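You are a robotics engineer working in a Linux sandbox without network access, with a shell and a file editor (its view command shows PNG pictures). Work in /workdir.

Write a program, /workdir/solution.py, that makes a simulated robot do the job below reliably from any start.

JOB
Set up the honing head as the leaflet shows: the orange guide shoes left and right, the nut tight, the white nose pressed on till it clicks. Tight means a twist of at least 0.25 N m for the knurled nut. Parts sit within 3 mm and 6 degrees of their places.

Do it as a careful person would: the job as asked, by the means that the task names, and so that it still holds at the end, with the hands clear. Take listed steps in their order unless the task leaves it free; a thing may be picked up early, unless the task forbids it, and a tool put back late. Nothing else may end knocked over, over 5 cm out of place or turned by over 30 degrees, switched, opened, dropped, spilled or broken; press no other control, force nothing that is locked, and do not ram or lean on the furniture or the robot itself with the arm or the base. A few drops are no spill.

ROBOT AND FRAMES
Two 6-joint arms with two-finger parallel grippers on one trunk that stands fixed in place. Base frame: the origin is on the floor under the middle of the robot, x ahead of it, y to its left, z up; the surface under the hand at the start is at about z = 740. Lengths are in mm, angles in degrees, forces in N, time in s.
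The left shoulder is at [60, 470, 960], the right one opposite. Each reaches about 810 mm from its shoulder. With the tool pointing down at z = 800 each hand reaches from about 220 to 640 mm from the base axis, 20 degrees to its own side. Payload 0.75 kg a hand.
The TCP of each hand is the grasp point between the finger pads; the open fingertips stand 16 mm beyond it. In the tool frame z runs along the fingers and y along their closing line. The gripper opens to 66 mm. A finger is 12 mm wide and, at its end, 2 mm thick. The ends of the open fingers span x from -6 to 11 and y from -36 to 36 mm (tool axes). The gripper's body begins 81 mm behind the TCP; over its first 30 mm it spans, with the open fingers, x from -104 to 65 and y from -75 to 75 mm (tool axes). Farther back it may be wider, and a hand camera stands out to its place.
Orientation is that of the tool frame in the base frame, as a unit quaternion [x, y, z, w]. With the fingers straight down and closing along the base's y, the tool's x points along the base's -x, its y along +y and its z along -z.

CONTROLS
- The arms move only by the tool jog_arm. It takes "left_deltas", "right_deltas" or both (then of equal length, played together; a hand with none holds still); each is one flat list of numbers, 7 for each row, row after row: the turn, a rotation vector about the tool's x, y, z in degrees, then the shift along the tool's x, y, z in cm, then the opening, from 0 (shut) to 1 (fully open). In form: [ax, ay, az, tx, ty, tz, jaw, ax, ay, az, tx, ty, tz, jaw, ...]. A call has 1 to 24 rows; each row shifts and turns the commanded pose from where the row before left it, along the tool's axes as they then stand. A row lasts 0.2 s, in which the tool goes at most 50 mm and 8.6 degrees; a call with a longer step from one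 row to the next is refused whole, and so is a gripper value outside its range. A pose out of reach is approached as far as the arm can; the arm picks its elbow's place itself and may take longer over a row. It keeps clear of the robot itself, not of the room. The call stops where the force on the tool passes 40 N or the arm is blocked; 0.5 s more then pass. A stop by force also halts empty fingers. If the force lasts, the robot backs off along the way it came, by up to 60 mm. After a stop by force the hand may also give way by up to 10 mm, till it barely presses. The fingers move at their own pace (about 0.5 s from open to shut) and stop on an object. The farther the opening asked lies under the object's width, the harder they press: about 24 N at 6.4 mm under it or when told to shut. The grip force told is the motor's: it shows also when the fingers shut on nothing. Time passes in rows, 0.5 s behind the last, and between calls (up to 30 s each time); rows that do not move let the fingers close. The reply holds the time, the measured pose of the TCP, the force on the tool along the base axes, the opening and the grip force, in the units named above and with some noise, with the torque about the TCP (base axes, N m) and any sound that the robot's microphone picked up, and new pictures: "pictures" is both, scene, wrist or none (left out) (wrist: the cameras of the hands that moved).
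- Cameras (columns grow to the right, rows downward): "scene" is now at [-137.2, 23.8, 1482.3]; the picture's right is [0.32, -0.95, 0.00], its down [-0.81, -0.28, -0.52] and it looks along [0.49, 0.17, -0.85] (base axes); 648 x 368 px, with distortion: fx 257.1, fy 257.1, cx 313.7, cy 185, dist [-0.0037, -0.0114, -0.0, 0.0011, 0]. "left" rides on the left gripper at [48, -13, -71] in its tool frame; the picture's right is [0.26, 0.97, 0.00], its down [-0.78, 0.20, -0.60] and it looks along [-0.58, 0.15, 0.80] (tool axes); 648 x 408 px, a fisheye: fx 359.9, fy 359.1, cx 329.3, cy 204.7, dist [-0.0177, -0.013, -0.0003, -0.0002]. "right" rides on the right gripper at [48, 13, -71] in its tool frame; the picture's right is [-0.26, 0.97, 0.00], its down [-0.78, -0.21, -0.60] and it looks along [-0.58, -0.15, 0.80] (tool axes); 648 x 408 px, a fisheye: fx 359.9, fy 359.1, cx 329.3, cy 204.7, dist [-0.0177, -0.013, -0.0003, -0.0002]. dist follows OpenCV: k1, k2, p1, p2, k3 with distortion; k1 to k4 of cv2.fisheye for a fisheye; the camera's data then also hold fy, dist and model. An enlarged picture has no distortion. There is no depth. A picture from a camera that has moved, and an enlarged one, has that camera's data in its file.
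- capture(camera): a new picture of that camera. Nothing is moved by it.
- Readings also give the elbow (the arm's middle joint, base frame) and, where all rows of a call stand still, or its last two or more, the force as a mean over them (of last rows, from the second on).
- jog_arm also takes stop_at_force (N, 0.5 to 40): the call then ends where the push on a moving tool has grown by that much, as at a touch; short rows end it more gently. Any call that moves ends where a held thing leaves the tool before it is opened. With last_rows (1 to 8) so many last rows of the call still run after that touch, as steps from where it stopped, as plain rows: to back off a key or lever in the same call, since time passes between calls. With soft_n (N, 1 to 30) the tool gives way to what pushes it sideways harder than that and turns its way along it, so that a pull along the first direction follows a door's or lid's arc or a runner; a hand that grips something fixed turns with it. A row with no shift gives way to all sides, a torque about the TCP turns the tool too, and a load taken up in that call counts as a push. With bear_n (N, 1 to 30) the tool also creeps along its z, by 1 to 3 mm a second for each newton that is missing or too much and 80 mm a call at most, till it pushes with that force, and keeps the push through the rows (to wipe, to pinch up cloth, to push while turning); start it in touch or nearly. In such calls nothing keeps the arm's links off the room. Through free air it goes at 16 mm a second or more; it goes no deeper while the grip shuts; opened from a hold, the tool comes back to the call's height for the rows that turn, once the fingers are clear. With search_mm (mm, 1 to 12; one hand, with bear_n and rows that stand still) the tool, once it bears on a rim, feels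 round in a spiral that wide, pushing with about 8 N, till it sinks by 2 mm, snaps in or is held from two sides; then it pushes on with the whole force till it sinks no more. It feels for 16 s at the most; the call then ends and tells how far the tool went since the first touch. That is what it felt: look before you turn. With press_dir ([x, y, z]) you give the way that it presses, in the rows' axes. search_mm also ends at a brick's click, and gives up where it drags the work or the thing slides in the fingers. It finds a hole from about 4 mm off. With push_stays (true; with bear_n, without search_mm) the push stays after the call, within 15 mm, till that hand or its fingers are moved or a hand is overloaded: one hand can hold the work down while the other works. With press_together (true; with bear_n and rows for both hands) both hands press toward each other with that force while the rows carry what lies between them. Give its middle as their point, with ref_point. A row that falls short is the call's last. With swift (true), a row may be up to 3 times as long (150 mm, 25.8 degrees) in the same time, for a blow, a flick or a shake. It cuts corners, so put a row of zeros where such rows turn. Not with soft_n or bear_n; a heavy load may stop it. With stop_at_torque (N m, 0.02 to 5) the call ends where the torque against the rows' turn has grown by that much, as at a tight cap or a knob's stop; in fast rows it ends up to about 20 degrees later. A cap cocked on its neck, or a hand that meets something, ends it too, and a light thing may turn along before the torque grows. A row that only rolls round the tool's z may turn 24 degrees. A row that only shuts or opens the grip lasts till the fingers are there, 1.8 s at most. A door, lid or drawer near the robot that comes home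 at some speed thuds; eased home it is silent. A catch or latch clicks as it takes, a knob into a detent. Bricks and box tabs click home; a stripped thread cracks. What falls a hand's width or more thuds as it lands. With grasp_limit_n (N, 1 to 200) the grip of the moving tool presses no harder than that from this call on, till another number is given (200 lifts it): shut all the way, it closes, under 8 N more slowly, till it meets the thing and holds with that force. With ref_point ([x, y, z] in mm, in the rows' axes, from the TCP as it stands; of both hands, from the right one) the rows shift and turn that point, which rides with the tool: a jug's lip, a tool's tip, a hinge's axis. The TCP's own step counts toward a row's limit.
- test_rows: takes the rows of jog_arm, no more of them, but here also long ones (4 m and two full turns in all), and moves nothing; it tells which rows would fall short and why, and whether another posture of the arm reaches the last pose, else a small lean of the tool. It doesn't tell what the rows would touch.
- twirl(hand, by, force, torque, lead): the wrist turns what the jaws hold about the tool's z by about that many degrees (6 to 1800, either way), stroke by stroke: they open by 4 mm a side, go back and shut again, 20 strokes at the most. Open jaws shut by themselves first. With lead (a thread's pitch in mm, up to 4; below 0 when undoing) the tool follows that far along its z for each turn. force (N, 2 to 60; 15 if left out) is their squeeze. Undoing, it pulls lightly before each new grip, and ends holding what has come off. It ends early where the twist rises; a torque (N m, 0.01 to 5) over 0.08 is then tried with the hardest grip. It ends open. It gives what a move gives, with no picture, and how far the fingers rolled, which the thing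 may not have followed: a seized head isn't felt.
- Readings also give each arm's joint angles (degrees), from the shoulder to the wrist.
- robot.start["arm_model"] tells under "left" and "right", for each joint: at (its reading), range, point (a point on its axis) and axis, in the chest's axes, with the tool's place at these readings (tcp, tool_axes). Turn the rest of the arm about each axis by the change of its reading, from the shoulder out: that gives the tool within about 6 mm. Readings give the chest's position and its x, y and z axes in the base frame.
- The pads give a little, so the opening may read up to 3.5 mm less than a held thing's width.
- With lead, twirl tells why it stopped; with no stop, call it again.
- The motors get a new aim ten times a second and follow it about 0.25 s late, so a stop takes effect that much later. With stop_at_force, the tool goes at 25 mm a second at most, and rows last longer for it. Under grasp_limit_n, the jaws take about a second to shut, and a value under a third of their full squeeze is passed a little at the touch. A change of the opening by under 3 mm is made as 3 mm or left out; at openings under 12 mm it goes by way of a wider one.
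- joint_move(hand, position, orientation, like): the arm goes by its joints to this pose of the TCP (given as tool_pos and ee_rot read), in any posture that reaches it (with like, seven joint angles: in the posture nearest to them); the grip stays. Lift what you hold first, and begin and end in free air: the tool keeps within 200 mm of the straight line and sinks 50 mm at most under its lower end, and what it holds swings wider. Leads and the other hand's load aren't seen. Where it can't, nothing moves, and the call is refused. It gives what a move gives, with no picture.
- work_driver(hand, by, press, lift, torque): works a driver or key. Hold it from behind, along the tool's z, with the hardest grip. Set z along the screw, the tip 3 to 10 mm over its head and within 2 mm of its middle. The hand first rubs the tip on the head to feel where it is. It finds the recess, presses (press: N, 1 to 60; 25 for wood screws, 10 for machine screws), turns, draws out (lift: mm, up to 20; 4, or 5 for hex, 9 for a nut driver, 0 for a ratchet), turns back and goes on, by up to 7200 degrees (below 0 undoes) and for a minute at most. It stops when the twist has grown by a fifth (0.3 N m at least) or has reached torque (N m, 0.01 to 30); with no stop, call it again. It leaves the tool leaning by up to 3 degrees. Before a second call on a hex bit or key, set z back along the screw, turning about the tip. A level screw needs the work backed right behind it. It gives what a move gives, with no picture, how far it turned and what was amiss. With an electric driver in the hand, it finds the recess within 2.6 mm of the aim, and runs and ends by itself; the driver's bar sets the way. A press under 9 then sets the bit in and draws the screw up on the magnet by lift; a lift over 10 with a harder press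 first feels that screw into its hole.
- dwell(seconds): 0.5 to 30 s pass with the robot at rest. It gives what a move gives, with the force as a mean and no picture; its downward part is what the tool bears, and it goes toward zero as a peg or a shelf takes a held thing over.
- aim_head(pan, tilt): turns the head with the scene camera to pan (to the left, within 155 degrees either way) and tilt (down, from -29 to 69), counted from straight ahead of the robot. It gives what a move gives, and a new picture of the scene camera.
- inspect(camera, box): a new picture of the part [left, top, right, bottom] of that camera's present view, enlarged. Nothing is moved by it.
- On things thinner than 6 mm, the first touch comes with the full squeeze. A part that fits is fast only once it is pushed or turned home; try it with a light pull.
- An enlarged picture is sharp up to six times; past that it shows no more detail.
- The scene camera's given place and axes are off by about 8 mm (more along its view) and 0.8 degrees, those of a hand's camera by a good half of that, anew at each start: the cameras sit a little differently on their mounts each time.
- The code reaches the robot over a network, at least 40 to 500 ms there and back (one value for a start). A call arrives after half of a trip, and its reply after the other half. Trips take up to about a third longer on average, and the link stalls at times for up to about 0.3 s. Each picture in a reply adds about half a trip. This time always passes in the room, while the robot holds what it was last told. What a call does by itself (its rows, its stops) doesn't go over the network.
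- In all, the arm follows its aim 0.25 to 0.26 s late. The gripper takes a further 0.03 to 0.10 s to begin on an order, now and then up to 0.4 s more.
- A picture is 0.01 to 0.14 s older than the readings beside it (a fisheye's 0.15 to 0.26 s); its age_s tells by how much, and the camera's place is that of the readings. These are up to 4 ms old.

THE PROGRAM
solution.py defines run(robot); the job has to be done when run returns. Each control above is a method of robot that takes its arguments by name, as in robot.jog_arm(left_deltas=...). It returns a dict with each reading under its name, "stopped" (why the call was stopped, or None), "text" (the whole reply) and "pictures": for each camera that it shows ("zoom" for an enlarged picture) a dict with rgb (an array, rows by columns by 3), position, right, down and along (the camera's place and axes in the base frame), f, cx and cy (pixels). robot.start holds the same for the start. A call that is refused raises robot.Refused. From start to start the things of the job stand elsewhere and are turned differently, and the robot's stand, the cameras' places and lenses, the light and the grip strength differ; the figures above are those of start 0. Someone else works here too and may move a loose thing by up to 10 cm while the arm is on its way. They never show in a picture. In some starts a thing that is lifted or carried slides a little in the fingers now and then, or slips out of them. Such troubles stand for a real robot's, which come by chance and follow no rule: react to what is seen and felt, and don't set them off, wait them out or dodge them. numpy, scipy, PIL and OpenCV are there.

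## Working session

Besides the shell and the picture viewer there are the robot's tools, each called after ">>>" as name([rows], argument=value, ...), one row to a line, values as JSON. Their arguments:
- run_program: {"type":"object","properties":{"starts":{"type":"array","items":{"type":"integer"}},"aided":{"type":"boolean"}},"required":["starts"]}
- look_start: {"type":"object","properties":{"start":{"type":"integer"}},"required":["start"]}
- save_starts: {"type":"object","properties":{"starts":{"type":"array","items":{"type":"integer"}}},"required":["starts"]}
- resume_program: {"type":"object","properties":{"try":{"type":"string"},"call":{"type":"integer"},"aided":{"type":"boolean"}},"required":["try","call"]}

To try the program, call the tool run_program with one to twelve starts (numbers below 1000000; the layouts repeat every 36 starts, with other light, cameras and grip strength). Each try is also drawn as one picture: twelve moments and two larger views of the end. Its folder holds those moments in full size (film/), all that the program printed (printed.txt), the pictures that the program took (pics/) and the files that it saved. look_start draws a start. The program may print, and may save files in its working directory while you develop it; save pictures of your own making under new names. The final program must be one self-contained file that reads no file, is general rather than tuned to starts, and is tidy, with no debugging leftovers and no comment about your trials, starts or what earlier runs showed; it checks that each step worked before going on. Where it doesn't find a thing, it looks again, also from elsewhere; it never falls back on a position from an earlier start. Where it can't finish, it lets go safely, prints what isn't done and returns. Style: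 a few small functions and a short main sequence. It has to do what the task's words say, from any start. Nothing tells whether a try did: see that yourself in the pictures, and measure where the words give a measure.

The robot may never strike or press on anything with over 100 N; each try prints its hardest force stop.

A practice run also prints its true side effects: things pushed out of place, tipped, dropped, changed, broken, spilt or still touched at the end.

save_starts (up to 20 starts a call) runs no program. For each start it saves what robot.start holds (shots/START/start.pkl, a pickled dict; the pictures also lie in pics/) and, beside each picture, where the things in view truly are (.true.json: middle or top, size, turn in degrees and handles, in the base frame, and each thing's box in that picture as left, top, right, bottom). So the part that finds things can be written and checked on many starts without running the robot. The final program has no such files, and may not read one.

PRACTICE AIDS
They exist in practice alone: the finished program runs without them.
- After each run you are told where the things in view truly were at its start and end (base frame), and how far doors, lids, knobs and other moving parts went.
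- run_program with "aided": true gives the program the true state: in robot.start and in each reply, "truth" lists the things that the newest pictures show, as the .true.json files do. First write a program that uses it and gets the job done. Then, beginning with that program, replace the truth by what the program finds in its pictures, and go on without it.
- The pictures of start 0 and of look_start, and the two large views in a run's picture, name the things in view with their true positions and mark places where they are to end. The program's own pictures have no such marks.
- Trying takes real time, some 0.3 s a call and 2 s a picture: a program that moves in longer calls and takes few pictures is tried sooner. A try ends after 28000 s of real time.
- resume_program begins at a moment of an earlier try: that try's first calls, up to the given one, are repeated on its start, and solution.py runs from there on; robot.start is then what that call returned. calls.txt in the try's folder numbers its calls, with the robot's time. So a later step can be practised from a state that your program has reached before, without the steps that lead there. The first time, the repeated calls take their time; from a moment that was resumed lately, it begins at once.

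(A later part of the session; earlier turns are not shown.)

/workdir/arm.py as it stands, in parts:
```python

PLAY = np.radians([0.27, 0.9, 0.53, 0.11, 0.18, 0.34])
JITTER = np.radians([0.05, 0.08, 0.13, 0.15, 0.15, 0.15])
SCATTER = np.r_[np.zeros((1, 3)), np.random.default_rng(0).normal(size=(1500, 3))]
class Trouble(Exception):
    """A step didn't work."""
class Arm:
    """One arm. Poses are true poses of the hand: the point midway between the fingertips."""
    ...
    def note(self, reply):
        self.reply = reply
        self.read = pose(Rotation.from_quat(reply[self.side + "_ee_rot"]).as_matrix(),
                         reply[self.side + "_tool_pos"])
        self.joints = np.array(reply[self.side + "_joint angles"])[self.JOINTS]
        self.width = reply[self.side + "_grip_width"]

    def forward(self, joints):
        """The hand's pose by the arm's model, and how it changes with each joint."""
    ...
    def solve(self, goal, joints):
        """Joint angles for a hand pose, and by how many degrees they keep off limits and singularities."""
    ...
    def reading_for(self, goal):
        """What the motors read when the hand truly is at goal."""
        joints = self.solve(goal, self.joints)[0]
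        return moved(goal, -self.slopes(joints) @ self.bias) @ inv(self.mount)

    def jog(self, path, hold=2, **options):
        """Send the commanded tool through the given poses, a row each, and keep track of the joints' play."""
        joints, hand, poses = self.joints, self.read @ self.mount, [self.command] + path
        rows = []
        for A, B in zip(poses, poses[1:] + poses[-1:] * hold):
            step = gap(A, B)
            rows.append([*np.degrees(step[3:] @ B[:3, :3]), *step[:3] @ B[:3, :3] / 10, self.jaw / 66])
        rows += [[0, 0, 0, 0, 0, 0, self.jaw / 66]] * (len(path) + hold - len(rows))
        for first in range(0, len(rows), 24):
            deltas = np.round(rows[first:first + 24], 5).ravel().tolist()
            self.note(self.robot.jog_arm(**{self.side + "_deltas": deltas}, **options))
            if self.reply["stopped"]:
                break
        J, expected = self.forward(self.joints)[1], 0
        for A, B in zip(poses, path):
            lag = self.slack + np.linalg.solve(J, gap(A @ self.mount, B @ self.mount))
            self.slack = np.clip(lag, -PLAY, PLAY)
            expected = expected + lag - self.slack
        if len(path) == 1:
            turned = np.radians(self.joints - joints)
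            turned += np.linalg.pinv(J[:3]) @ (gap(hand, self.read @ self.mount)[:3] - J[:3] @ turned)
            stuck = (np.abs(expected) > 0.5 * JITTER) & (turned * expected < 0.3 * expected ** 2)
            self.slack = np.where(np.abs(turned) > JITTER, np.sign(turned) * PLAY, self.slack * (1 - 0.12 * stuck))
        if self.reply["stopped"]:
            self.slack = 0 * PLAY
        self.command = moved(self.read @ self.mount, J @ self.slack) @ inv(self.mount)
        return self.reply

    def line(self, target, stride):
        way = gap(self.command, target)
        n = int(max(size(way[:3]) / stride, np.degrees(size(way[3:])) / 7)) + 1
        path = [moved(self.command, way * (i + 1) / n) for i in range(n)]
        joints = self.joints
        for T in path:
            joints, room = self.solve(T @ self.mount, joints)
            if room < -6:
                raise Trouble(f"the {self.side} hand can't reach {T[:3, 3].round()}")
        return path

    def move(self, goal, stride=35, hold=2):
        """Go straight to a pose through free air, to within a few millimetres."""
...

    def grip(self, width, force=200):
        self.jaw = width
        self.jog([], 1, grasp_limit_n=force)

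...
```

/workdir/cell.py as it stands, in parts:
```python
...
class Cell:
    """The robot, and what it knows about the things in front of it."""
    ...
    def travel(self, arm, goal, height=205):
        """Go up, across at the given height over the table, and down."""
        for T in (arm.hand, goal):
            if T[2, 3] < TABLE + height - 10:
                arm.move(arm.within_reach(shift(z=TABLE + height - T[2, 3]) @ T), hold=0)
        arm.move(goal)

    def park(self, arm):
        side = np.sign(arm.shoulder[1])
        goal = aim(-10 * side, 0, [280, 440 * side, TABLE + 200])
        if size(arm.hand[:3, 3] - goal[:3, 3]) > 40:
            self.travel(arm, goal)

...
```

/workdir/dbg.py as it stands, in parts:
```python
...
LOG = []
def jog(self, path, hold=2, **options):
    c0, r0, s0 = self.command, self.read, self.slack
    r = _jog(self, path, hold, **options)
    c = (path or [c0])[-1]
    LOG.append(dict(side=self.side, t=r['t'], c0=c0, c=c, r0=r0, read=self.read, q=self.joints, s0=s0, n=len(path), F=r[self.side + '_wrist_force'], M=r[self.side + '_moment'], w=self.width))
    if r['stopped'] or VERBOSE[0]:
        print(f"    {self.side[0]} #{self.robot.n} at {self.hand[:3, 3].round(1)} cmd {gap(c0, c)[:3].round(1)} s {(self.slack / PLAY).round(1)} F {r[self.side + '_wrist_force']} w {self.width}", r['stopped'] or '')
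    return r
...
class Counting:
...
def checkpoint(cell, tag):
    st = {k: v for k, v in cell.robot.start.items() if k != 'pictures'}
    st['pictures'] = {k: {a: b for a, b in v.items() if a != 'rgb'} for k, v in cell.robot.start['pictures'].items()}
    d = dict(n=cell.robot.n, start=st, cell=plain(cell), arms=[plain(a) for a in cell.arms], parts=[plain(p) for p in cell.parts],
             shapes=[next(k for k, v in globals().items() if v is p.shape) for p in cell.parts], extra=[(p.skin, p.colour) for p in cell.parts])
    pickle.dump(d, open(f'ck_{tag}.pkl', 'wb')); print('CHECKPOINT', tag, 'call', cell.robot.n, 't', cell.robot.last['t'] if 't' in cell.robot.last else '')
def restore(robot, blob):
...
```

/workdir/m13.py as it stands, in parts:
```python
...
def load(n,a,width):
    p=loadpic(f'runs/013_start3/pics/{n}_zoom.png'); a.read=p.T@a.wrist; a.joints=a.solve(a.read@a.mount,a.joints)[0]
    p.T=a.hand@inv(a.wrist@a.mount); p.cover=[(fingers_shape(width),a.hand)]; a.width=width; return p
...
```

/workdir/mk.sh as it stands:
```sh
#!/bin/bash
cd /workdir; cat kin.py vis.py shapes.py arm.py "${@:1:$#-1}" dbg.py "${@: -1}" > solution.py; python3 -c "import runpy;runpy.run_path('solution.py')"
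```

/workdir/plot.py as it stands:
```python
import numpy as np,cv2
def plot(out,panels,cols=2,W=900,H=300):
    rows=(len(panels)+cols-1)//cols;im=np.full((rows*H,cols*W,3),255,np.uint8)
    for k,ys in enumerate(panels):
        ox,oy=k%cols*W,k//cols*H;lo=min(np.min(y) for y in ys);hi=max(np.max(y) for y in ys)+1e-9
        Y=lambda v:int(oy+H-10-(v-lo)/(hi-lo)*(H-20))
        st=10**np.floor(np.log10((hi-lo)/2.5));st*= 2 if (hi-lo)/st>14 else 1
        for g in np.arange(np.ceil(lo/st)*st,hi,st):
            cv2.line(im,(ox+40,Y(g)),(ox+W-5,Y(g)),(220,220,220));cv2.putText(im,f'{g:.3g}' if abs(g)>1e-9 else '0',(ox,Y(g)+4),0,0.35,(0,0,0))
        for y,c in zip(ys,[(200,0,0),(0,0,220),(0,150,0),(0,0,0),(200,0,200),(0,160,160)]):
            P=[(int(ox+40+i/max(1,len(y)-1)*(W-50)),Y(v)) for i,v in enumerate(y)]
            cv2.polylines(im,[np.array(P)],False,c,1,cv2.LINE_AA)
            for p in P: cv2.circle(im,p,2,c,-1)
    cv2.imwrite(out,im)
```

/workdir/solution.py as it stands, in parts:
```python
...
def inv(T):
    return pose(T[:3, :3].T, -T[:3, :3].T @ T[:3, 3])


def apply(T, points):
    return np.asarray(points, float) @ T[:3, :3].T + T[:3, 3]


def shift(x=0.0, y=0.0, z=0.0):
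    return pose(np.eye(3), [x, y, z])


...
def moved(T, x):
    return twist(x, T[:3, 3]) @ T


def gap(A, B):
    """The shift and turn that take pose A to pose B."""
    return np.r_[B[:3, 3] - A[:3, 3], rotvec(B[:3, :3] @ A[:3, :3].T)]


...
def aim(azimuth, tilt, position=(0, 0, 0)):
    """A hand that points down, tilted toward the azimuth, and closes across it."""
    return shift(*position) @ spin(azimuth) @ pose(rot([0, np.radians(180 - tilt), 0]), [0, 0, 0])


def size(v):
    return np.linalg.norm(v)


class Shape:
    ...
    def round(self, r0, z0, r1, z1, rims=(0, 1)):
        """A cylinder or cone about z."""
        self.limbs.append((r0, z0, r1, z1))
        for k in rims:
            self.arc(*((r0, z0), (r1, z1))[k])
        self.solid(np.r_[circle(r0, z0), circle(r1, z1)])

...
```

```bash
cd /workdir && cat > i9.py <<'EOF'
import pickle,numpy as np
np.set_printoptions(precision=2,suppress=True,linewidth=200,sign=' ',floatmode='fixed')
G=pickle.load(open('v/G.pkl','rb'))
for k in (5,9):
    c=G[k];J=[0,1,2,4]
    l=c['C'][1:]-c['Q'][:-1];dq=np.diff(c['Q'],axis=0);dc=np.diff(c['C'],axis=0);cen=np.mean(l-dq,0)
    for i in range(len(l)-6): print('dc',dc[i,J],'dq',dq[i,J],'lag after',(l-dq-cen)[i,J],c['F'][i+1])
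    print()
EOF
python3 i9.py
```

```text
dc [ 0.32  0.39  0.94 -1.33] dq [ 0.15  0.03  0.61 -1.10] lag after [ 0.24 -0.53  0.28  0.17] [9.9, -7.1, 1.1]
dc [ 0.03  0.01  0.88 -0.89] dq [ 0.02 -0.05  0.62 -0.76] lag after [ 0.25 -0.48  0.54  0.04] [8.6, -7.1, 0.7]
dc [-0.00  0.01  0.97 -0.98] dq [ 0.03  0.03  1.22 -0.99] lag after [ 0.22 -0.50  0.29  0.05] [8.2, -6.6, 0.3]
dc [-0.03  0.33  0.12 -0.45] dq [ 0.00  0.01  0.06 -0.44] lag after [ 0.18 -0.18  0.35  0.04] [5.8, -4.6, 0.6]
dc [ 0.04  0.04  0.46 -0.50] dq [ 0.01 -0.01  0.32 -0.47] lag after [ 0.21 -0.13  0.49  0.02] [5.8, -4.4, 1.2]
dc [-0.62 -0.04  0.21 -0.18] dq [-0.22  0.02  0.12  0.01] lag after [-0.19 -0.19  0.58 -0.18] [4.3, -2.9, 0.6]
dc [ 0.70  0.13  0.04 -0.15] dq [ 0.17 -0.03  0.05 -0.03] lag after [ 0.34 -0.04  0.57 -0.30] [2.9, -1.8, 0.5]
dc [-0.39  0.14  0.07 -0.21] dq [-0.00  0.01  0.02 -0.29] lag after [-0.05  0.08  0.62 -0.22] [3.8, -3.5, 1.8]
dc [-0.03  0.35 -0.86  0.52] dq [ 0.01 -0.01 -0.08  0.52] lag after [-0.09  0.44 -0.17 -0.23] [-10.0, 7.4, -1.3]
dc [ 0.09 -0.30  0.99 -0.69] dq [-0.01  0.01  0.11 -0.59] lag after [ 0.01  0.13  0.71 -0.33] [4.5, -4.1, 2.7]
dc [-0.18  0.38 -0.93  0.54] dq [ 0.00 -0.00 -0.02  0.38] lag after [-0.17  0.52 -0.20 -0.17] [-10.2, 9.2, -1.3]
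dc [ 0.41 -0.29  0.82 -0.53] dq [ 0.02  0.07  0.07 -0.52] lag after [ 0.22  0.16  0.56 -0.18] [6.0, -3.1, 2.1]
dc [ 0.05  0.27 -1.12  0.85] dq [-0.01 -0.04 -0.09  0.59] lag after [ 0.28  0.48 -0.47  0.08] [-9.2, 9.2, -1.7]
dc [-0.57  0.58 -0.31 -0.29] dq [-0.02  0.33 -0.28 -0.06] lag after [-0.27  0.73 -0.50 -0.15] [-10.5, 8.6, -0.3]
dc [-0.14 -0.45 -0.39  0.84] dq [-0.09 -0.02 -0.03  0.37] lag after [-0.32  0.30 -0.86  0.33] [-7.1, 6.9, -1.9]
dc [ 0.01  0.28 -0.45  0.17] dq [-0.03  0.04 -0.34  0.07] lag after [-0.27  0.55 -0.97  0.43] [-8.9, 7.1, -2.6]
dc [ 0.66 -0.47 -0.22  0.70] dq [ 0.18 -0.04 -0.43  0.88] lag after [ 0.21  0.11 -0.76  0.25] [-3.0, 3.3, -1.9]
dc [ 0.00 -0.71  1.29 -0.58] dq [ 0.01  0.06  0.45 -0.46] lag after [ 0.19 -0.66  0.08  0.14] [12.3, -9.6, 0.6]
dc [-0.01  0.66 -1.39  0.74] dq [-0.01 -0.10 -0.67  0.72] lag after [ 0.19  0.09 -0.64  0.15] [-5.9, 6.5, -2.7]
dc [-0.58 -0.52  2.78 -2.28] dq [ 0.03  0.09  2.30 -2.20] lag after [-0.42 -0.52 -0.16  0.07] [11.6, -11.2, -0.1]
dc [-0.14  0.57 -4.34  3.77] dq [-0.21 -0.18 -3.98  3.82] lag after [-0.35  0.24 -0.53  0.02] [-7.1, 6.8, -2.0]
dc [ 0.68 -0.48  4.60 -4.11] dq [ 0.11  0.16  4.30 -4.28] lag after [ 0.21 -0.39 -0.23  0.20] [11.0, -8.4, 0.0]
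dc [-0.48  0.45 -4.33  3.87] dq [ 0.01 -0.18 -3.94  3.75] lag after [-0.28  0.24 -0.62  0.32] [-10.6, 7.3, -1.9]
dc [ 0.42 -0.64  4.63 -3.99] dq [-0.03  0.18  3.30 -3.49] lag after [ 0.18 -0.58  0.71 -0.18] [8.8, -7.4, 0.3]
dc [-0.68  0.45 -3.56  3.10] dq [-0.24 -0.13 -2.46  2.81] lag after [-0.26 -0.00 -0.39  0.12] [-8.3, 6.4, -3.2]
dc [ 0.05 -0.23  2.90 -2.67] dq [ 0.00  0.06  1.98 -2.50] lag after [-0.21 -0.30  0.53 -0.05] [6.6, -6.0, 1.0]
dc [-0.01  0.35 -2.69  2.35] dq [-0.01 -0.10 -2.11  2.39] lag after [-0.21  0.15 -0.05 -0.09] [-10.5, 7.1, -2.5]
dc [ 0.07 -0.49  2.38 -1.89] dq [-0.03  0.11  1.62 -1.88] lag after [-0.11 -0.45  0.71 -0.10] [6.9, -6.5, 0.8]
dc [ 0.52  0.38 -2.29  1.92] dq [ 0.03 -0.09 -0.85  1.54] lag after [ 0.38  0.01 -0.73  0.29] [-5.7, 6.3, -2.3]
dc [ 0.13  0.64 -0.49 -0.15] dq [ 0.14 -0.00 -0.35 -0.04] lag after [ 0.37  0.65 -0.87  0.18] [-9.5, 8.6, -1.8]
dc [ 0.00 -0.71  2.02 -1.31] dq [ 0.11  0.09  0.92 -1.18] lag after [ 0.26 -0.15  0.24  0.05] [7.9, -6.1, 1.3]
dc [-0.72 -0.05 -0.41  0.45] dq [-0.05 -0.07  0.08  0.21] lag after [-0.41 -0.14 -0.25  0.29] [1.4, -2.6, -1.1]

dc [-0.00  0.41 -0.35 -0.07] dq [ 0.04  0.49 -0.00 -0.20] lag after [ 0.59  0.71  0.06 -0.36] [0.3, -3.0, 3.1]
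dc [ 0.00  0.31 -0.15 -0.16] dq [ 0.12  0.47 -0.01 -0.10] lag after [ 0.47  0.56 -0.08 -0.42] [-2.5, -5.0, 2.5]
dc [-0.77  0.06  0.93 -1.04] dq [-0.01  0.16  0.35 -1.16] lag after [-0.29  0.46  0.49 -0.30] [-0.7, 0.4, 2.6]
dc [-0.30  0.10  0.24 -0.35] dq [-0.47  0.19 -0.01 -0.12] lag after [-0.11  0.37  0.74 -0.53] [-0.6, 1.1, 2.7]
dc [ 0.81  0.26 -0.37  0.16] dq [ 0.23  0.29  0.02  0.03] lag after [ 0.47  0.34  0.34 -0.40] [-0.6, -3.8, 2.2]
dc [ 0.13 -0.03  0.45 -0.40] dq [ 0.22  0.05 -0.03 -0.22] lag after [ 0.38  0.26  0.82 -0.58] [1.4, -0.3, 2.6]
dc [-0.68  0.02 -0.08  0.02] dq [-0.09  0.00  0.06 -0.12] lag after [-0.20  0.27  0.68 -0.43] [-0.1, 1.8, 2.6]
dc [-0.06 -0.01  0.00  0.00] dq [-0.04  0.08  0.03  0.02] lag after [-0.23  0.19  0.65 -0.46] [-1.2, -1.5, 2.8]
dc [ 0.26  0.16 -1.78  1.63] dq [ 0.01  0.10 -1.14  1.38] lag after [ 0.02  0.26  0.02 -0.21] [-4.5, -5.4, 0.7]
dc [-0.33 -0.95  1.48 -0.54] dq [ 0.02 -0.07  1.17 -0.77] lag after [-0.33 -0.63  0.33  0.02] [4.0, 7.5, -2.6]
dc [-0.11  0.91 -1.76  0.85] dq [-0.18  0.05 -0.97  0.65] lag after [-0.27  0.22 -0.46  0.22] [-3.1, -4.5, 0.2]
dc [ 0.67 -0.37 -0.00  0.41] dq [ 0.02  0.02 -0.03  0.33] lag after [ 0.38 -0.17 -0.43  0.30] [-1.4, -4.6, -1.5]
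dc [ 0.17 -0.14 -0.00  0.15] dq [ 0.29 -0.02 -0.05  0.18] lag after [ 0.26 -0.28 -0.39  0.27] [1.4, -0.4, -3.2]
dc [-0.81 -0.45  1.42 -1.01] dq [-0.33 -0.02  0.88 -0.90] lag after [-0.22 -0.71  0.15  0.17] [4.8, 6.4, -2.7]
dc [ 0.01  0.97 -1.68  0.71] dq [ 0.02 -0.07 -0.79  0.62] lag after [-0.23  0.32 -0.74  0.26] [-3.6, -4.0, -1.3]
dc [ 0.03  0.23  0.01 -0.24] dq [-0.02  0.05 -0.17  0.01] lag after [-0.18  0.50 -0.55  0.02] [-3.9, -4.8, 0.7]
dc [-0.01 -0.91  1.62 -0.71] dq [ 0.01 -0.04  1.01 -0.79] lag after [-0.20 -0.38  0.06  0.10] [4.4, 5.9, -2.2]
dc [ 0.02  0.97 -1.52  0.55] dq [-0.01  0.01 -0.64  0.23] lag after [-0.18  0.58 -0.81  0.41] [-4.2, -5.4, 1.0]
dc [ 0.61 -0.39  0.04  0.38] dq [ 0.11  0.03 -0.07  0.26] lag after [ 0.32  0.16 -0.70  0.53] [-1.0, -4.3, -0.5]
dc [-0.00 -0.19 -0.05  0.24] dq [ 0.01 -0.00 -0.08  0.31] lag after [ 0.31 -0.03 -0.67  0.46] [-1.6, -3.2, -1.3]
dc [ 0.06 -0.34 -0.03  0.38] dq [ 0.03 -0.03 -0.08  0.52] lag after [ 0.34 -0.35 -0.62  0.32] [-0.3, -3.3, -3.0]
dc [-0.48 -0.51  1.37 -0.89] dq [-0.03 -0.00  0.45 -0.63] lag after [-0.11 -0.85  0.30  0.06] [4.8, 8.9, -3.4]
dc [-0.04  0.22  0.01 -0.24] dq [-0.01 -0.03  0.17 -0.33] lag after [-0.15 -0.59  0.13  0.15] [4.1, 5.8, -2.0]
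dc [-0.03  0.23 -0.01 -0.23] dq [-0.01 -0.01  0.01  0.01] lag after [-0.17 -0.35  0.12 -0.08] [1.3, 3.5, -1.8]
dc [ 0.03  0.25  0.03 -0.27] dq [-0.02 -0.03  0.04 -0.17] lag after [-0.12 -0.07  0.10 -0.19] [1.1, 2.3, 0.6]
dc [ 0.03  0.13  0.01 -0.14] dq [ 0.02  0.01  0.01 -0.20] lag after [-0.11  0.06  0.10 -0.13] [0.2, -0.4, 1.0]
dc [ 0.14  0.67  0.02 -0.67] dq [-0.01  0.24 -0.02 -0.72] lag after [ 0.04  0.49  0.14 -0.08] [-2.0, -2.8, 1.8]
dc [-0.12  0.18 -1.92  1.72] dq [ 0.00 -0.01 -1.01  1.31] lag after [-0.08  0.68 -0.77  0.33] [-3.7, -5.0, 0.3]
dc [ 0.22 -0.72  1.68 -0.94] dq [-0.02  0.02  0.64 -0.58] lag after [ 0.16 -0.06  0.27 -0.03] [3.7, 4.6, 0.2]
dc [-0.04  0.14  0.00 -0.14] dq [ 0.01  0.01  0.09 -0.11] lag after [ 0.11  0.07  0.19 -0.07] [3.0, 4.0, -0.2]
dc [-0.03  0.21  0.00 -0.22] dq [-0.01 -0.01  0.04 -0.23] lag after [ 0.09  0.29  0.15 -0.05] [1.2, 0.4, 1.7]
```

```bash
cd /workdir && python3 - <<'EOF'
s=open('arm.py').read()
old=s[s.index("    def jog(self"):s.index("    def grip(self")]
new='''    def jog(self, path, hold=2, **options):
        """Send the commanded tool through the given poses, a row each, and keep track of the joints' play."""
        joints, hand, poses = self.joints, self.read @ self.mount, [self.command] + path
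        steps = np.array([gap(A, B) for A, B in zip(poses, path)] + [np.zeros(6)] * hold)
        rows = [[*np.degrees(step[3:] @ T[:3, :3]), *step[:3] @ T[:3, :3] / 10, self.jaw / 66]
                for step, T in zip(steps, path + poses[-1:] * hold)]
        for first in range(0, len(rows), 24):
            deltas = np.round(rows[first:first + 24], 5).ravel().tolist()
            self.note(self.robot.jog_arm(**{self.side + "_deltas": deltas}, **options))
            if self.reply["stopped"]:
                self.command, self.slack = self.read, np.zeros(6)
                return self.reply
        J = self.forward(self.joints)[1]
        turns = [np.linalg.solve(J, gap(A @ self.mount, B @ self.mount)) for A, B in zip(poses, path)]
        if np.abs(steps[:, 3:]).max() < 1e-6 and np.abs(steps).sum() < 40:
            turned = np.radians(self.joints - joints)
            turned += np.linalg.pinv(J[:3]) @ (gap(hand, self.read @ self.mount)[:3] - J[:3] @ turned)
            lag = self.slack + sum(turns) - turned
            sure = (turned * np.sign(lag) > JITTER) | (np.abs(lag) > PLAY)
            self.slack = lag - 0.7 * sure * (lag - np.sign(lag) * PLAY)
            self.command = poses[-1]
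        else:
            for turn in turns:
                self.slack = np.clip(self.slack + turn, -PLAY, PLAY)
            self.command = self.ideal()
        return self.reply

    def ideal(self):
        return moved(self.read @ self.mount, self.forward(self.joints)[1] @ self.slack) @ inv(self.mount)

    def line(self, target, stride):
        way = gap(self.command, target)
        n = int(max(size(way[:3]) / stride, np.degrees(size(way[3:])) / 7)) + 1
        path = [moved(self.command, way * (i + 1) / n) for i in range(n)]
        joints = self.joints
        for T in path:
            joints, room = self.solve(T @ self.mount, joints)
            if room < -6:
                raise Trouble(f"the {self.side} hand can't reach {T[:3, 3].round()}")
        return path

    def move(self, goal, stride=35, hold=2):
        """Go straight to a pose through free air, to within a few millimetres."""
        self.command, goal = self.ideal(), self.reading_for(goal) @ self.mount
        J = self.forward(self.solve(goal, self.joints)[0])[1]
        turns = np.linalg.solve(J, gap(self.read @ self.mount, goal))
        slack = np.clip(self.slack + 8 * turns, -PLAY, PLAY)
        return self.jog(self.line(moved(goal, J @ slack) @ inv(self.mount), stride), hold)

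    def creep(self, way, point=(0, 0, 0), rows=3):
        """Shift a point that rides with the hand by a short way, allowing for the joints' play."""
        hand, J = self.hand, self.forward(self.joints)[1]
        effect = J[:3] + np.cross(J[3:].T, hand[:3, :3] @ point).T
        drive, step = np.linalg.inv(J)[:, :3], np.array(way, float)
        for radius in (10, 4, 1.5, 0.5, 0.15):
            steps = step + radius * SCATTER
            lag, cost = self.slack + steps @ drive.T, 0.001 * (steps ** 2).sum(1)
            cost += 0.15 * (np.degrees(steps @ drive[2]) ** 2)
            for doubt, weight in ((-0.4, 0.3), (-0.1, 1), (0.2, 0.1)):
                far = PLAY * (1 + doubt)
                turns = lag - np.clip(lag, -np.where(self.slack > 0, far, PLAY), np.where(self.slack > 0, PLAY, far))
                cost += weight * ((turns @ effect.T - way) ** 2 @ [1, 1, 0.3])
            step = steps[np.argmin(cost)]
        self.jog([shift(*step * (i + 1) / rows) @ self.command for i in range(rows)])
        return apply(self.hand, point) - apply(hand, point)

    def settle(self, goal, across=1.0, height=1.5, point=(0, 0, 0), rows=3):
        """Bring a point that rides with the hand to where goal has it."""
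        for _ in range(8):
            miss = apply(goal, point) - apply(self.hand, point)
            if size(miss[:2]) < across and abs(miss[2]) < height:
                return True
            self.creep(miss, point, rows)
        return False

'''
s=s.replace(old,new)
s=s.replace("PLAY = np.radians([0.27, 0.9, 0.53, 0.11, 0.18, 0.34])","PLAY = np.radians([0.28, 0.85, 0.5, 0.1, 0.13, 0.32])").replace("JITTER = np.radians([0.05, 0.08, 0.13, 0.15, 0.15, 0.15])","JITTER = np.radians([0.08, 0.13, 0.22, 0.25, 0.25, 0.25])")
open('arm.py','w').write(s)
s=open('dbg.py').read()
s=s.replace("np.set_printoptions(","import builtins\n_out = open('log.txt', 'w', buffering=1)\nsay = builtins.print\ndef print(*a): builtins.print(*a, file=_out)\nnp.set_printoptions(",1)
s=s.replace("n=len(path), F","n=len(path), F").replace("pickle.dump(d, open(f'ck_{tag}.pkl', 'wb')); print(","pickle.dump(d, open(f'ck_{tag}.pkl', 'wb')); print(")
open('dbg.py','w').write(s)
EOF
sed -i 's#^cd /workdir; cat \(.*\) > solution.py; python3 -c .*#cd /workdir; cat \1 > solution.py; cd v; python3 -c "import runpy;runpy.run_path(\\"../solution.py\\")"#' mk.sh; cat mk.sh
cat > e10.py <<'EOF'


def run(robot):
    robot = Counting(robot)
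    cell = Cell(robot); L, R = cell.arms
    rng = np.random.default_rng(0)
    def err(arm, goal):
        g = gap(arm.hand, goal); return np.r_[g[:3], np.degrees(g[3:])].round(1)
    res = {}
    try:
      for arm, goals in ((L, [aim(-40, 30, [545, 50, 890]), aim(-60, 25, [360, -50, 810])]), (R, [aim(50, 25, [360, -50, 810])])):
        for a in cell.arms: cell.park(a)
        for goal0 in goals:
          for rows in (1, 5, 1, 5):
            goal = shift(*rng.normal(size=2) * 3, 0) @ goal0
            cell.travel(arm, shift(z=30) @ goal, 100)
            arm.move(shift(z=16) @ goal); print('move  ', err(arm, shift(z=16) @ goal))
            goal = shift(*rng.normal(size=2) * 0.7, 0) @ goal
            for z in (12, 9, 7, 5, 3.5, 2, 0.5, -1):
                g = shift(z=z) @ goal
                arm.creep(gap(arm.hand, g)[:3], rows=rows); print('creep ', rows, err(arm, g)); res.setdefault(rows, []).append(size(err(arm, g)[:2]))
    finally:
        pickle.dump(LOG, open('log.pkl', 'wb'))
    for k, v in res.items(): say(k, np.reshape(v, (-1, 8)).mean(0))
EOF
./mk.sh cell.py e10.py
```

```text
#!/bin/bash
cd /workdir; cat kin.py vis.py shapes.py arm.py "${@:1:$#-1}" dbg.py "${@: -1}" > solution.py; cd v; python3 -c "import runpy;runpy.run_path(\"../solution.py\")"
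```

>>> run_program(starts=[5,11])

```text
start 5: the program ran to its end; ended at 213 s after 130 calls; force stops 0; side effects: none; picture: runs/017_start5/film.png
truly, at the start (base frame, mm): lower keeper ring middle [363.0, 111.0, 745.0], turned -87.0 degrees; honing stone middle [580.0, -88.0, 774.0], turned -180.0 degrees; honing stone middle [580.0, -132.0, 774.0], turned -180.0 degrees; honing stone middle [580.0, -177.0, 774.0], turned -180.0 degrees; honing stone middle [580.0, -223.0, 774.0], turned -180.0 degrees; guide shoe middle [580.0, -268.0, 774.0], turned -180.0 degrees; guide shoe middle [580.0, -312.0, 774.0], turned -180.0 degrees; return spring middle [620.0, 262.0, 767.0], turned -90.0 degrees; feed cone middle [620.0, 218.0, 775.0], turned -90.0 degrees; upper keeper ring middle [523.0, 334.0, 745.0], turned -93.0 degrees; knurled nut middle [394.0, 22.0, 746.0], turned -96.0 degrees; pilot nose middle [530.0, -252.0, 753.0], turned -60.0 degrees; leaflet middle [746.0, -118.0, 873.0], turned -78.0 degrees
truly, at the end (base frame, mm): lower keeper ring middle [363.0, 111.0, 745.0], turned -87.0 degrees; honing stone middle [580.0, -88.0, 774.0], turned -180.0 degrees; honing stone middle [580.0, -132.0, 774.0], turned -180.0 degrees; honing stone middle [580.0, -177.0, 774.0], turned -180.0 degrees; honing stone middle [580.0, -223.0, 774.0], turned -180.0 degrees; guide shoe middle [580.0, -268.0, 774.0], turned -180.0 degrees; return spring middle [620.0, 262.0, 767.0], turned -90.0 degrees; feed cone middle [620.0, 218.0, 775.0], turned -90.0 degrees; upper keeper ring middle [523.0, 334.0, 745.0], turned -93.0 degrees; knurled nut middle [394.0, 22.0, 746.0], turned -96.0 degrees; pilot nose middle [530.0, -252.0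, 753.0], turned -60.0 degrees; leaflet middle [746.0, -118.0, 873.0], turned -78.0 degrees
1 [1.49 1.42 0.94 0.72 0.5  0.66 1.25 1.2 ]
5 [1.51 1.62 1.4  0.8  1.15 1.27 0.92 0.73]

start 11: the program ran to its end; ended at 202 s after 130 calls; force stops 0; side effects: none; picture: runs/017_start11/film.png
truly, at the start (base frame, mm): lower keeper ring middle [485.0, 198.0, 745.0], turned -91.0 degrees; honing stone middle [580.0, -88.0, 774.0], turned -180.0 degrees; honing stone middle [580.0, -132.0, 774.0], turned -180.0 degrees; honing stone middle [580.0, -177.0, 774.0], turned -180.0 degrees; honing stone middle [580.0, -223.0, 774.0], turned -180.0 degrees; guide shoe middle [580.0, -268.0, 774.0], turned -180.0 degrees; guide shoe middle [580.0, -312.0, 774.0], turned -180.0 degrees; return spring middle [620.0, 262.0, 767.0], turned -90.0 degrees; feed cone middle [620.0, 218.0, 775.0], turned -90.0 degrees; upper keeper ring middle [459.0, 284.0, 745.0], turned -60.0 degrees; knurled nut middle [441.0, 21.0, 746.0], turned -54.0 degrees; pilot nose middle [434.0, -117.0, 753.0], turned -100.0 degrees
truly, at the end (base frame, mm): lower keeper ring middle [485.0, 198.0, 745.0], turned -91.0 degrees; honing stone middle [580.0, -88.0, 774.0], turned -180.0 degrees; honing stone middle [580.0, -132.0, 774.0], turned -180.0 degrees; honing stone middle [580.0, -177.0, 774.0], turned -180.0 degrees; honing stone middle [580.0, -223.0, 774.0], turned -180.0 degrees; guide shoe middle [580.0, -268.0, 774.0], turned -180.0 degrees; guide shoe middle [580.0, -312.0, 774.0], turned -180.0 degrees; return spring middle [620.0, 262.0, 767.0], turned -90.0 degrees; feed cone middle [620.0, 218.0, 775.0], turned -90.0 degrees; upper keeper ring middle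 [459.0, 284.0, 745.0], turned -60.0 degrees; knurled nut middle [441.0, 21.0, 746.0], turned -54.0 degrees; pilot nose middle [434.0, -117.0, 753.0], turned -100.0 degrees; leaflet middle [751.0, -227.0, 873.0], turned -99.0 degrees
1 [0.92 0.75 0.65 0.61 0.99 0.88 1.05 0.77]
5 [1.23 0.88 0.73 0.69 0.92 0.71 0.53 0.86]
```

```bash
cd /workdir && cat > i10.py <<'EOF'
exec(open('dev.py').read()); exec(open('arm.py').read())
np.set_printoptions(precision=2,suppress=True,linewidth=200,sign=' ',floatmode='fixed')
log=pickle.load(open('runs/017_start5/log.pkl','rb')); st=pickle.load(open('shots/5/start.pkl','rb'))
class R: start=st
arms={s:Arm(R,s) for s in ('left','right')}
for i in list(range(5,25))+list(range(46,68)):
    e=log[i];A=arms[e['side']];A.mount=np.eye(4);J=A.forward(e['q'])[1];g=gap(e['c0'],e['c'])
    if size(g[3:])>1e-6: print('move');continue
    dc=np.degrees(np.linalg.solve(J,g));dq=np.radians(e['q']-log[i-1]['q']);dp=gap(e['r0'],e['read'])[:3];dq=np.degrees(dq+np.linalg.pinv(J[:3])@(dp-J[:3]@dq))
    K=[0,1,2,4];print(e['n'],'s',np.degrees(e['s0'])[K],'dc',dc[K],'dq',dq[K],'t',g[:3].round(1),'dp',dp.round(1),e['F'])
print(J[:3]*np.pi/180)
EOF
python3 i10.py
```

```text
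1 s [ 0.31 -0.54  0.44  0.03] dc [ 0.08  0.31  0.52 -0.83] dq [ 0.17 -0.03  0.16 -0.55] t [-0.30 -0.70 -5.60] dp [-0.10 -1.70  0.20] [8.8, -6.5, 1.3]
1 s [ 0.26 -0.21  0.59 -0.16] dc [-0.01  0.03  0.70 -0.73] dq [ 0.00  0.02  0.54 -0.76] t [-0.40  0.50 -3.90] dp [ 0.00 -0.10 -2.60] [7.1, -5.5, 1.6]
1 s [ 0.25 -0.19  0.57 -0.13] dc [ 0.02 -0.02  0.60 -0.57] dq [ 0.06 -0.05  0.27 -0.32] t [-0.60  0.30 -2.90] dp [-0.40 -0.30 -0.80] [6.6, -4.1, 1.2]
1 s [ 0.20 -0.17  0.62 -0.21] dc [-0.62  0.04  0.69 -0.74] dq [-0.21  0.06  0.73 -0.77] t [ 3.30  4.80 -3.90] dp [ 0.30  1.50 -4.30] [5.2, -5.5, 2.0]
1 s [-0.26 -0.19  0.52 -0.14] dc [-0.02  0.07  0.30 -0.38] dq [-0.01 -0.02  0.26 -0.24] t [-0.00  0.30 -2.20] dp [-0.20  0.30 -1.20] [1.2, -2.8, 1.0]
1 s [-0.27 -0.10  0.52 -0.17] dc [ 0.62  0.19  0.41 -0.59] dq [-0.00  0.05  0.15 -0.52] t [-3.90 -4.30 -3.80] dp [ 1.00 -0.20 -0.60] [4.4, -3.4, 1.9]
1 s [ 0.30  0.04  0.58 -0.16] dc [ 0.10 -0.00  0.44 -0.44] dq [ 0.20  0.01  0.12 -0.29] t [-1.00 -0.30 -2.20] dp [-0.90 -1.60 -0.40] [3.1, -2.0, 2.9]
move
move
5 s [-0.28  0.85  0.50 -0.13] dc [-0.08  0.72 -2.58  1.86] dq [-0.10  0.56 -2.05  1.37] t [ 3.40 -1.90  6.60] dp [ 3.30 -1.30  5.50] [-11.7, 8.7, -1.2]
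5 s [-0.27  0.90 -0.36  0.20] dc [-0.01 -0.92  2.05 -1.12] dq [-0.02  0.07  1.14 -0.96] t [-2.90  2.60 -1.80] dp [-1.10  1.20 -6.90] [7.5, -6.2, 1.6]
5 s [-0.26 -0.10  0.52  0.04] dc [ 0.59  0.03  0.47 -0.49] dq [ 0.14 -0.01  0.39 -0.51] t [-3.90 -3.90 -2.70] dp [-0.50 -0.60 -1.70] [6.6, -4.8, 0.8]
5 s [ 0.25 -0.06  0.53  0.06] dc [-0.00  0.07  0.51 -0.58] dq [ 0.04  0.04  0.70 -0.72] t [-0.30  0.20 -3.30] dp [-0.80  0.10 -4.00] [7.7, -5.8, 1.0]
5 s [ 0.22 -0.04  0.45  0.15] dc [-0.58  0.15  0.14 -0.30] dq [-0.11 -0.02  0.17 -0.26] t [ 3.70  4.00 -2.10] dp [ 0.50  0.40 -0.50] [5.1, -4.8, 0.9]
5 s [-0.27  0.13  0.43  0.11] dc [ 0.09  0.11  0.37 -0.48] dq [-0.01 -0.00  0.32 -0.45] t [-0.70 -0.50 -2.90] dp [ 0.10  0.00 -1.40] [1.4, -1.7, 1.0]
5 s [-0.18  0.24  0.50  0.08] dc [-0.03  0.12  0.30 -0.42] dq [-0.03  0.03  0.87 -0.83] t [ 0.10  0.30 -2.70] dp [-0.60  1.00 -4.80] [1.1, -2.1, 0.0]
5 s [-0.17  0.33 -0.07  0.24] dc [-0.11  0.58 -0.83  0.25] dq [ 0.01 -0.00 -0.33  0.46] t [ 2.30 -0.60 -1.20] dp [-0.10 -0.10  1.50] [-10.5, 8.5, -0.5]
move
move
1 s [-0.28  0.85  0.50 -0.13] dc [ 0.78 -0.89  0.44  0.46] dq [ 0.21  0.07  0.78  0.16] t [-6.70 -3.90  6.10] dp [-3.50  1.50 -6.30] [8.8, -6.4, 0.3]
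1 s [-0.27 -0.06  0.62 -0.15] dc [-0.03  0.22  0.94 -1.15] dq [-0.10  0.06  0.79 -1.12] t [-0.80  1.90 -6.30] dp [ 0.30  1.30 -3.80] [0.6, -3.8, 1.2]
1 s [-0.26  0.11  0.58 -0.15] dc [ 0.64  0.26  0.66 -0.91] dq [ 0.05  0.03  0.61 -0.78] t [-5.60 -1.70 -5.40] dp [-0.40  0.90 -2.90] [1.8, -0.5, 1.7]
1 s [ 0.30  0.34  0.54 -0.17] dc [ 0.08  0.26  0.42 -0.68] dq [ 0.14  0.07  0.29 -0.62] t [-1.00  0.40 -4.30] dp [-1.00 -0.80 -1.50] [1.6, -0.9, 2.8]
1 s [ 0.27  0.53  0.55 -0.16] dc [ 0.01  0.20  0.39 -0.59] dq [ 0.01  0.27  0.45 -0.66] t [-0.50  0.60 -3.60] dp [-0.60  0.90 -4.50] [1.5, -2.2, 3.2]
1 s [ 0.27  0.74  0.50 -0.12] dc [-0.62  0.12 -0.00 -0.12] dq [ 0.00  0.01  0.29 -0.21] t [ 4.80  2.60 -1.00] dp [-0.90  0.60 -1.50] [0.7, -1.5, 2.4]
1 s [-0.30  0.84  0.41 -0.02] dc [-0.09  0.51 -2.28  1.77] dq [-0.13  0.46 -1.10  1.29] t [ 3.70 -4.80  6.00] dp [ 1.50 -0.30  0.00] [-6.7, 9.0, 1.1]
move
move
move
5 s [ 0.28  0.85  0.50 -0.13] dc [-0.73  0.99 -2.81  1.82] dq [-0.21  1.00 -2.05  1.87] t [ 9.30 -2.90  4.50] dp [ 2.70 -1.80 -0.40] [-5.4, 9.2, 1.5]
5 s [-0.27  0.85 -0.43 -0.14] dc [ 0.38  0.37 -0.08 -0.30] dq [ 0.01  0.68 -0.58 -0.01] t [-2.70 -2.20 -3.00] dp [ 0.90 -1.40 -3.50] [-4.2, 8.8, 0.6]
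5 s [ 0.09  0.76  0.07 -0.22] dc [ 0.00 -0.75  0.75 -0.01] dq [ 0.01 -0.01  0.06 -0.03] t [-1.30  2.10  3.20] dp [-0.20  0.10 -0.20] [3.8, -7.4, 0.1]
5 s [ 0.08  0.02  0.58 -0.15] dc [ 0.20  0.20  0.70 -0.89] dq [-0.01  0.06  0.66 -0.91] t [-2.20  0.30 -5.10] dp [-0.10  0.90 -3.40] [3.2, -4.6, 0.5]
5 s [ 0.28  0.16  0.53 -0.13] dc [-0.34  0.15  0.37 -0.52] dq [ 0.01 -0.03  0.42 -0.58] t [ 2.30  2.20 -3.10] dp [-0.30  0.30 -1.50] [3.2, -4.9, 0.2]
5 s [-0.07  0.33  0.49 -0.11] dc [ 0.03  0.26  0.44 -0.70] dq [-0.00  0.02  0.49 -0.61] t [-0.60  0.50 -4.40] dp [-0.40  0.70 -2.30] [2.4, -4.2, 1.2]
5 s [-0.03  0.58  0.48 -0.15] dc [-0.04  0.41 -0.16 -0.26] dq [ 0.00  0.05  0.03 -0.30] t [ 0.70 -0.40 -3.00] dp [ 0.30 -0.60 -0.30] [1.9, -1.7, 2.0]
5 s [-0.08  0.87  0.30 -0.12] dc [ 0.05  0.21 -0.07 -0.14] dq [ 0.02  0.15  0.07 -0.11] t [-0.20 -0.50 -1.60] dp [-0.40  0.20 -1.80] [-0.9, 1.7, 3.3]
move
move
move
1 s [ 0.28  0.85  0.50 -0.13] dc [-0.85  0.98 -2.11  1.14] dq [-0.42  0.72 -0.78  0.84] t [ 9.40 -1.00  1.30] dp [ 2.90  1.70 -3.90] [-7.0, 10.0, 0.8]
1 s [-0.24  0.92 -0.60  0.14] dc [ 0.62  0.55 -0.43 -0.11] dq [ 0.04  0.80 -0.88  0.04] t [-4.10 -4.10 -2.90] dp [ 1.50 -2.40 -3.00] [-5.1, 9.8, 1.0]
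[[ -9.06  -1.10  -2.70  -1.99  -1.62   0.00]
 [ -5.28   1.88   4.62  -1.17   2.74   0.00]
 [ -0.00 -10.48  -6.19   0.01  -1.42  -0.00]]
```

```bash
cd /workdir && cat > e11.py <<'EOF'


def run(robot):
    robot = Counting(robot)
    cell = Cell(robot); L, R = cell.arms
    cell.travel(L, aim(0, 25, [640, 470, 900]))
    out = []
    for d in ((0, -1, 0), (1, 0, 0), (0, 0, -1)):
        d = np.array(d, float)
        L.jog([shift(*d * 20) @ L.command], 4)
        rec = []
        for k in range(32):
            L.jog([shift(*d * 0.2) @ L.command], 2)
            rec.append(np.r_[L.read[:3, 3], L.joints, L.reply['left_wrist_force']])
        out.append(rec)
    pickle.dump(np.array(out), open('log.pkl', 'wb'))
EOF
./mk.sh cell.py e11.py
```

```text
(no output)
```

>>> run_program(starts=[5])

```text
start 5: the program ran to its end; ended at 129 s after 101 calls; force stops 0; side effects: none; picture: runs/018_start5/film.png
truly, at the start (base frame, mm): lower keeper ring middle [363.0, 111.0, 745.0], turned -87.0 degrees; honing stone middle [580.0, -88.0, 774.0], turned -180.0 degrees; honing stone middle [580.0, -132.0, 774.0], turned -180.0 degrees; honing stone middle [580.0, -177.0, 774.0], turned -180.0 degrees; honing stone middle [580.0, -223.0, 774.0], turned -180.0 degrees; guide shoe middle [580.0, -268.0, 774.0], turned -180.0 degrees; guide shoe middle [580.0, -312.0, 774.0], turned -180.0 degrees; return spring middle [620.0, 262.0, 767.0], turned -90.0 degrees; feed cone middle [620.0, 218.0, 775.0], turned -90.0 degrees; upper keeper ring middle [523.0, 334.0, 745.0], turned -93.0 degrees; knurled nut middle [394.0, 22.0, 746.0], turned -96.0 degrees; pilot nose middle [530.0, -252.0, 753.0], turned -60.0 degrees; leaflet middle [746.0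, -118.0, 873.0], turned -78.0 degrees
truly, at the end (base frame, mm): lower keeper ring middle [363.0, 111.0, 745.0], turned -87.0 degrees; honing stone middle [580.0, -88.0, 774.0], turned -180.0 degrees; honing stone middle [580.0, -132.0, 774.0], turned -180.0 degrees; honing stone middle [580.0, -177.0, 774.0], turned -180.0 degrees; honing stone middle [580.0, -223.0, 774.0], turned -180.0 degrees; guide shoe middle [580.0, -268.0, 774.0], turned -180.0 degrees; guide shoe middle [580.0, -312.0, 774.0], turned -180.0 degrees; return spring middle [620.0, 262.0, 767.0], turned -90.0 degrees; feed cone middle [620.0, 218.0, 775.0], turned -90.0 degrees; upper keeper ring middle [523.0, 334.0, 745.0], turned -93.0 degrees; knurled nut middle [394.0, 22.0, 746.0], turned -96.0 degrees; pilot nose middle [530.0, -252.0, 753.0], turned -60.0 degrees; leaflet middle [746.0, -118.0, 873.0], turned -78.0 degrees
```

```bash
cd /workdir && sleep 3; python3 - <<'EOF'
import pickle,numpy as np
from plot import plot
o=pickle.load(open('runs/018_start5/log.pkl','rb'))
P=[]
for r in o: P+=[list((r[:,:3]-r[0,:3]).T),list((r[:,3:9]-r[0,3:9]).T),list(r[:,9:].T)]
plot('v/a.png',P,3,600,330)
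EOF
```

```text
(no output)
```

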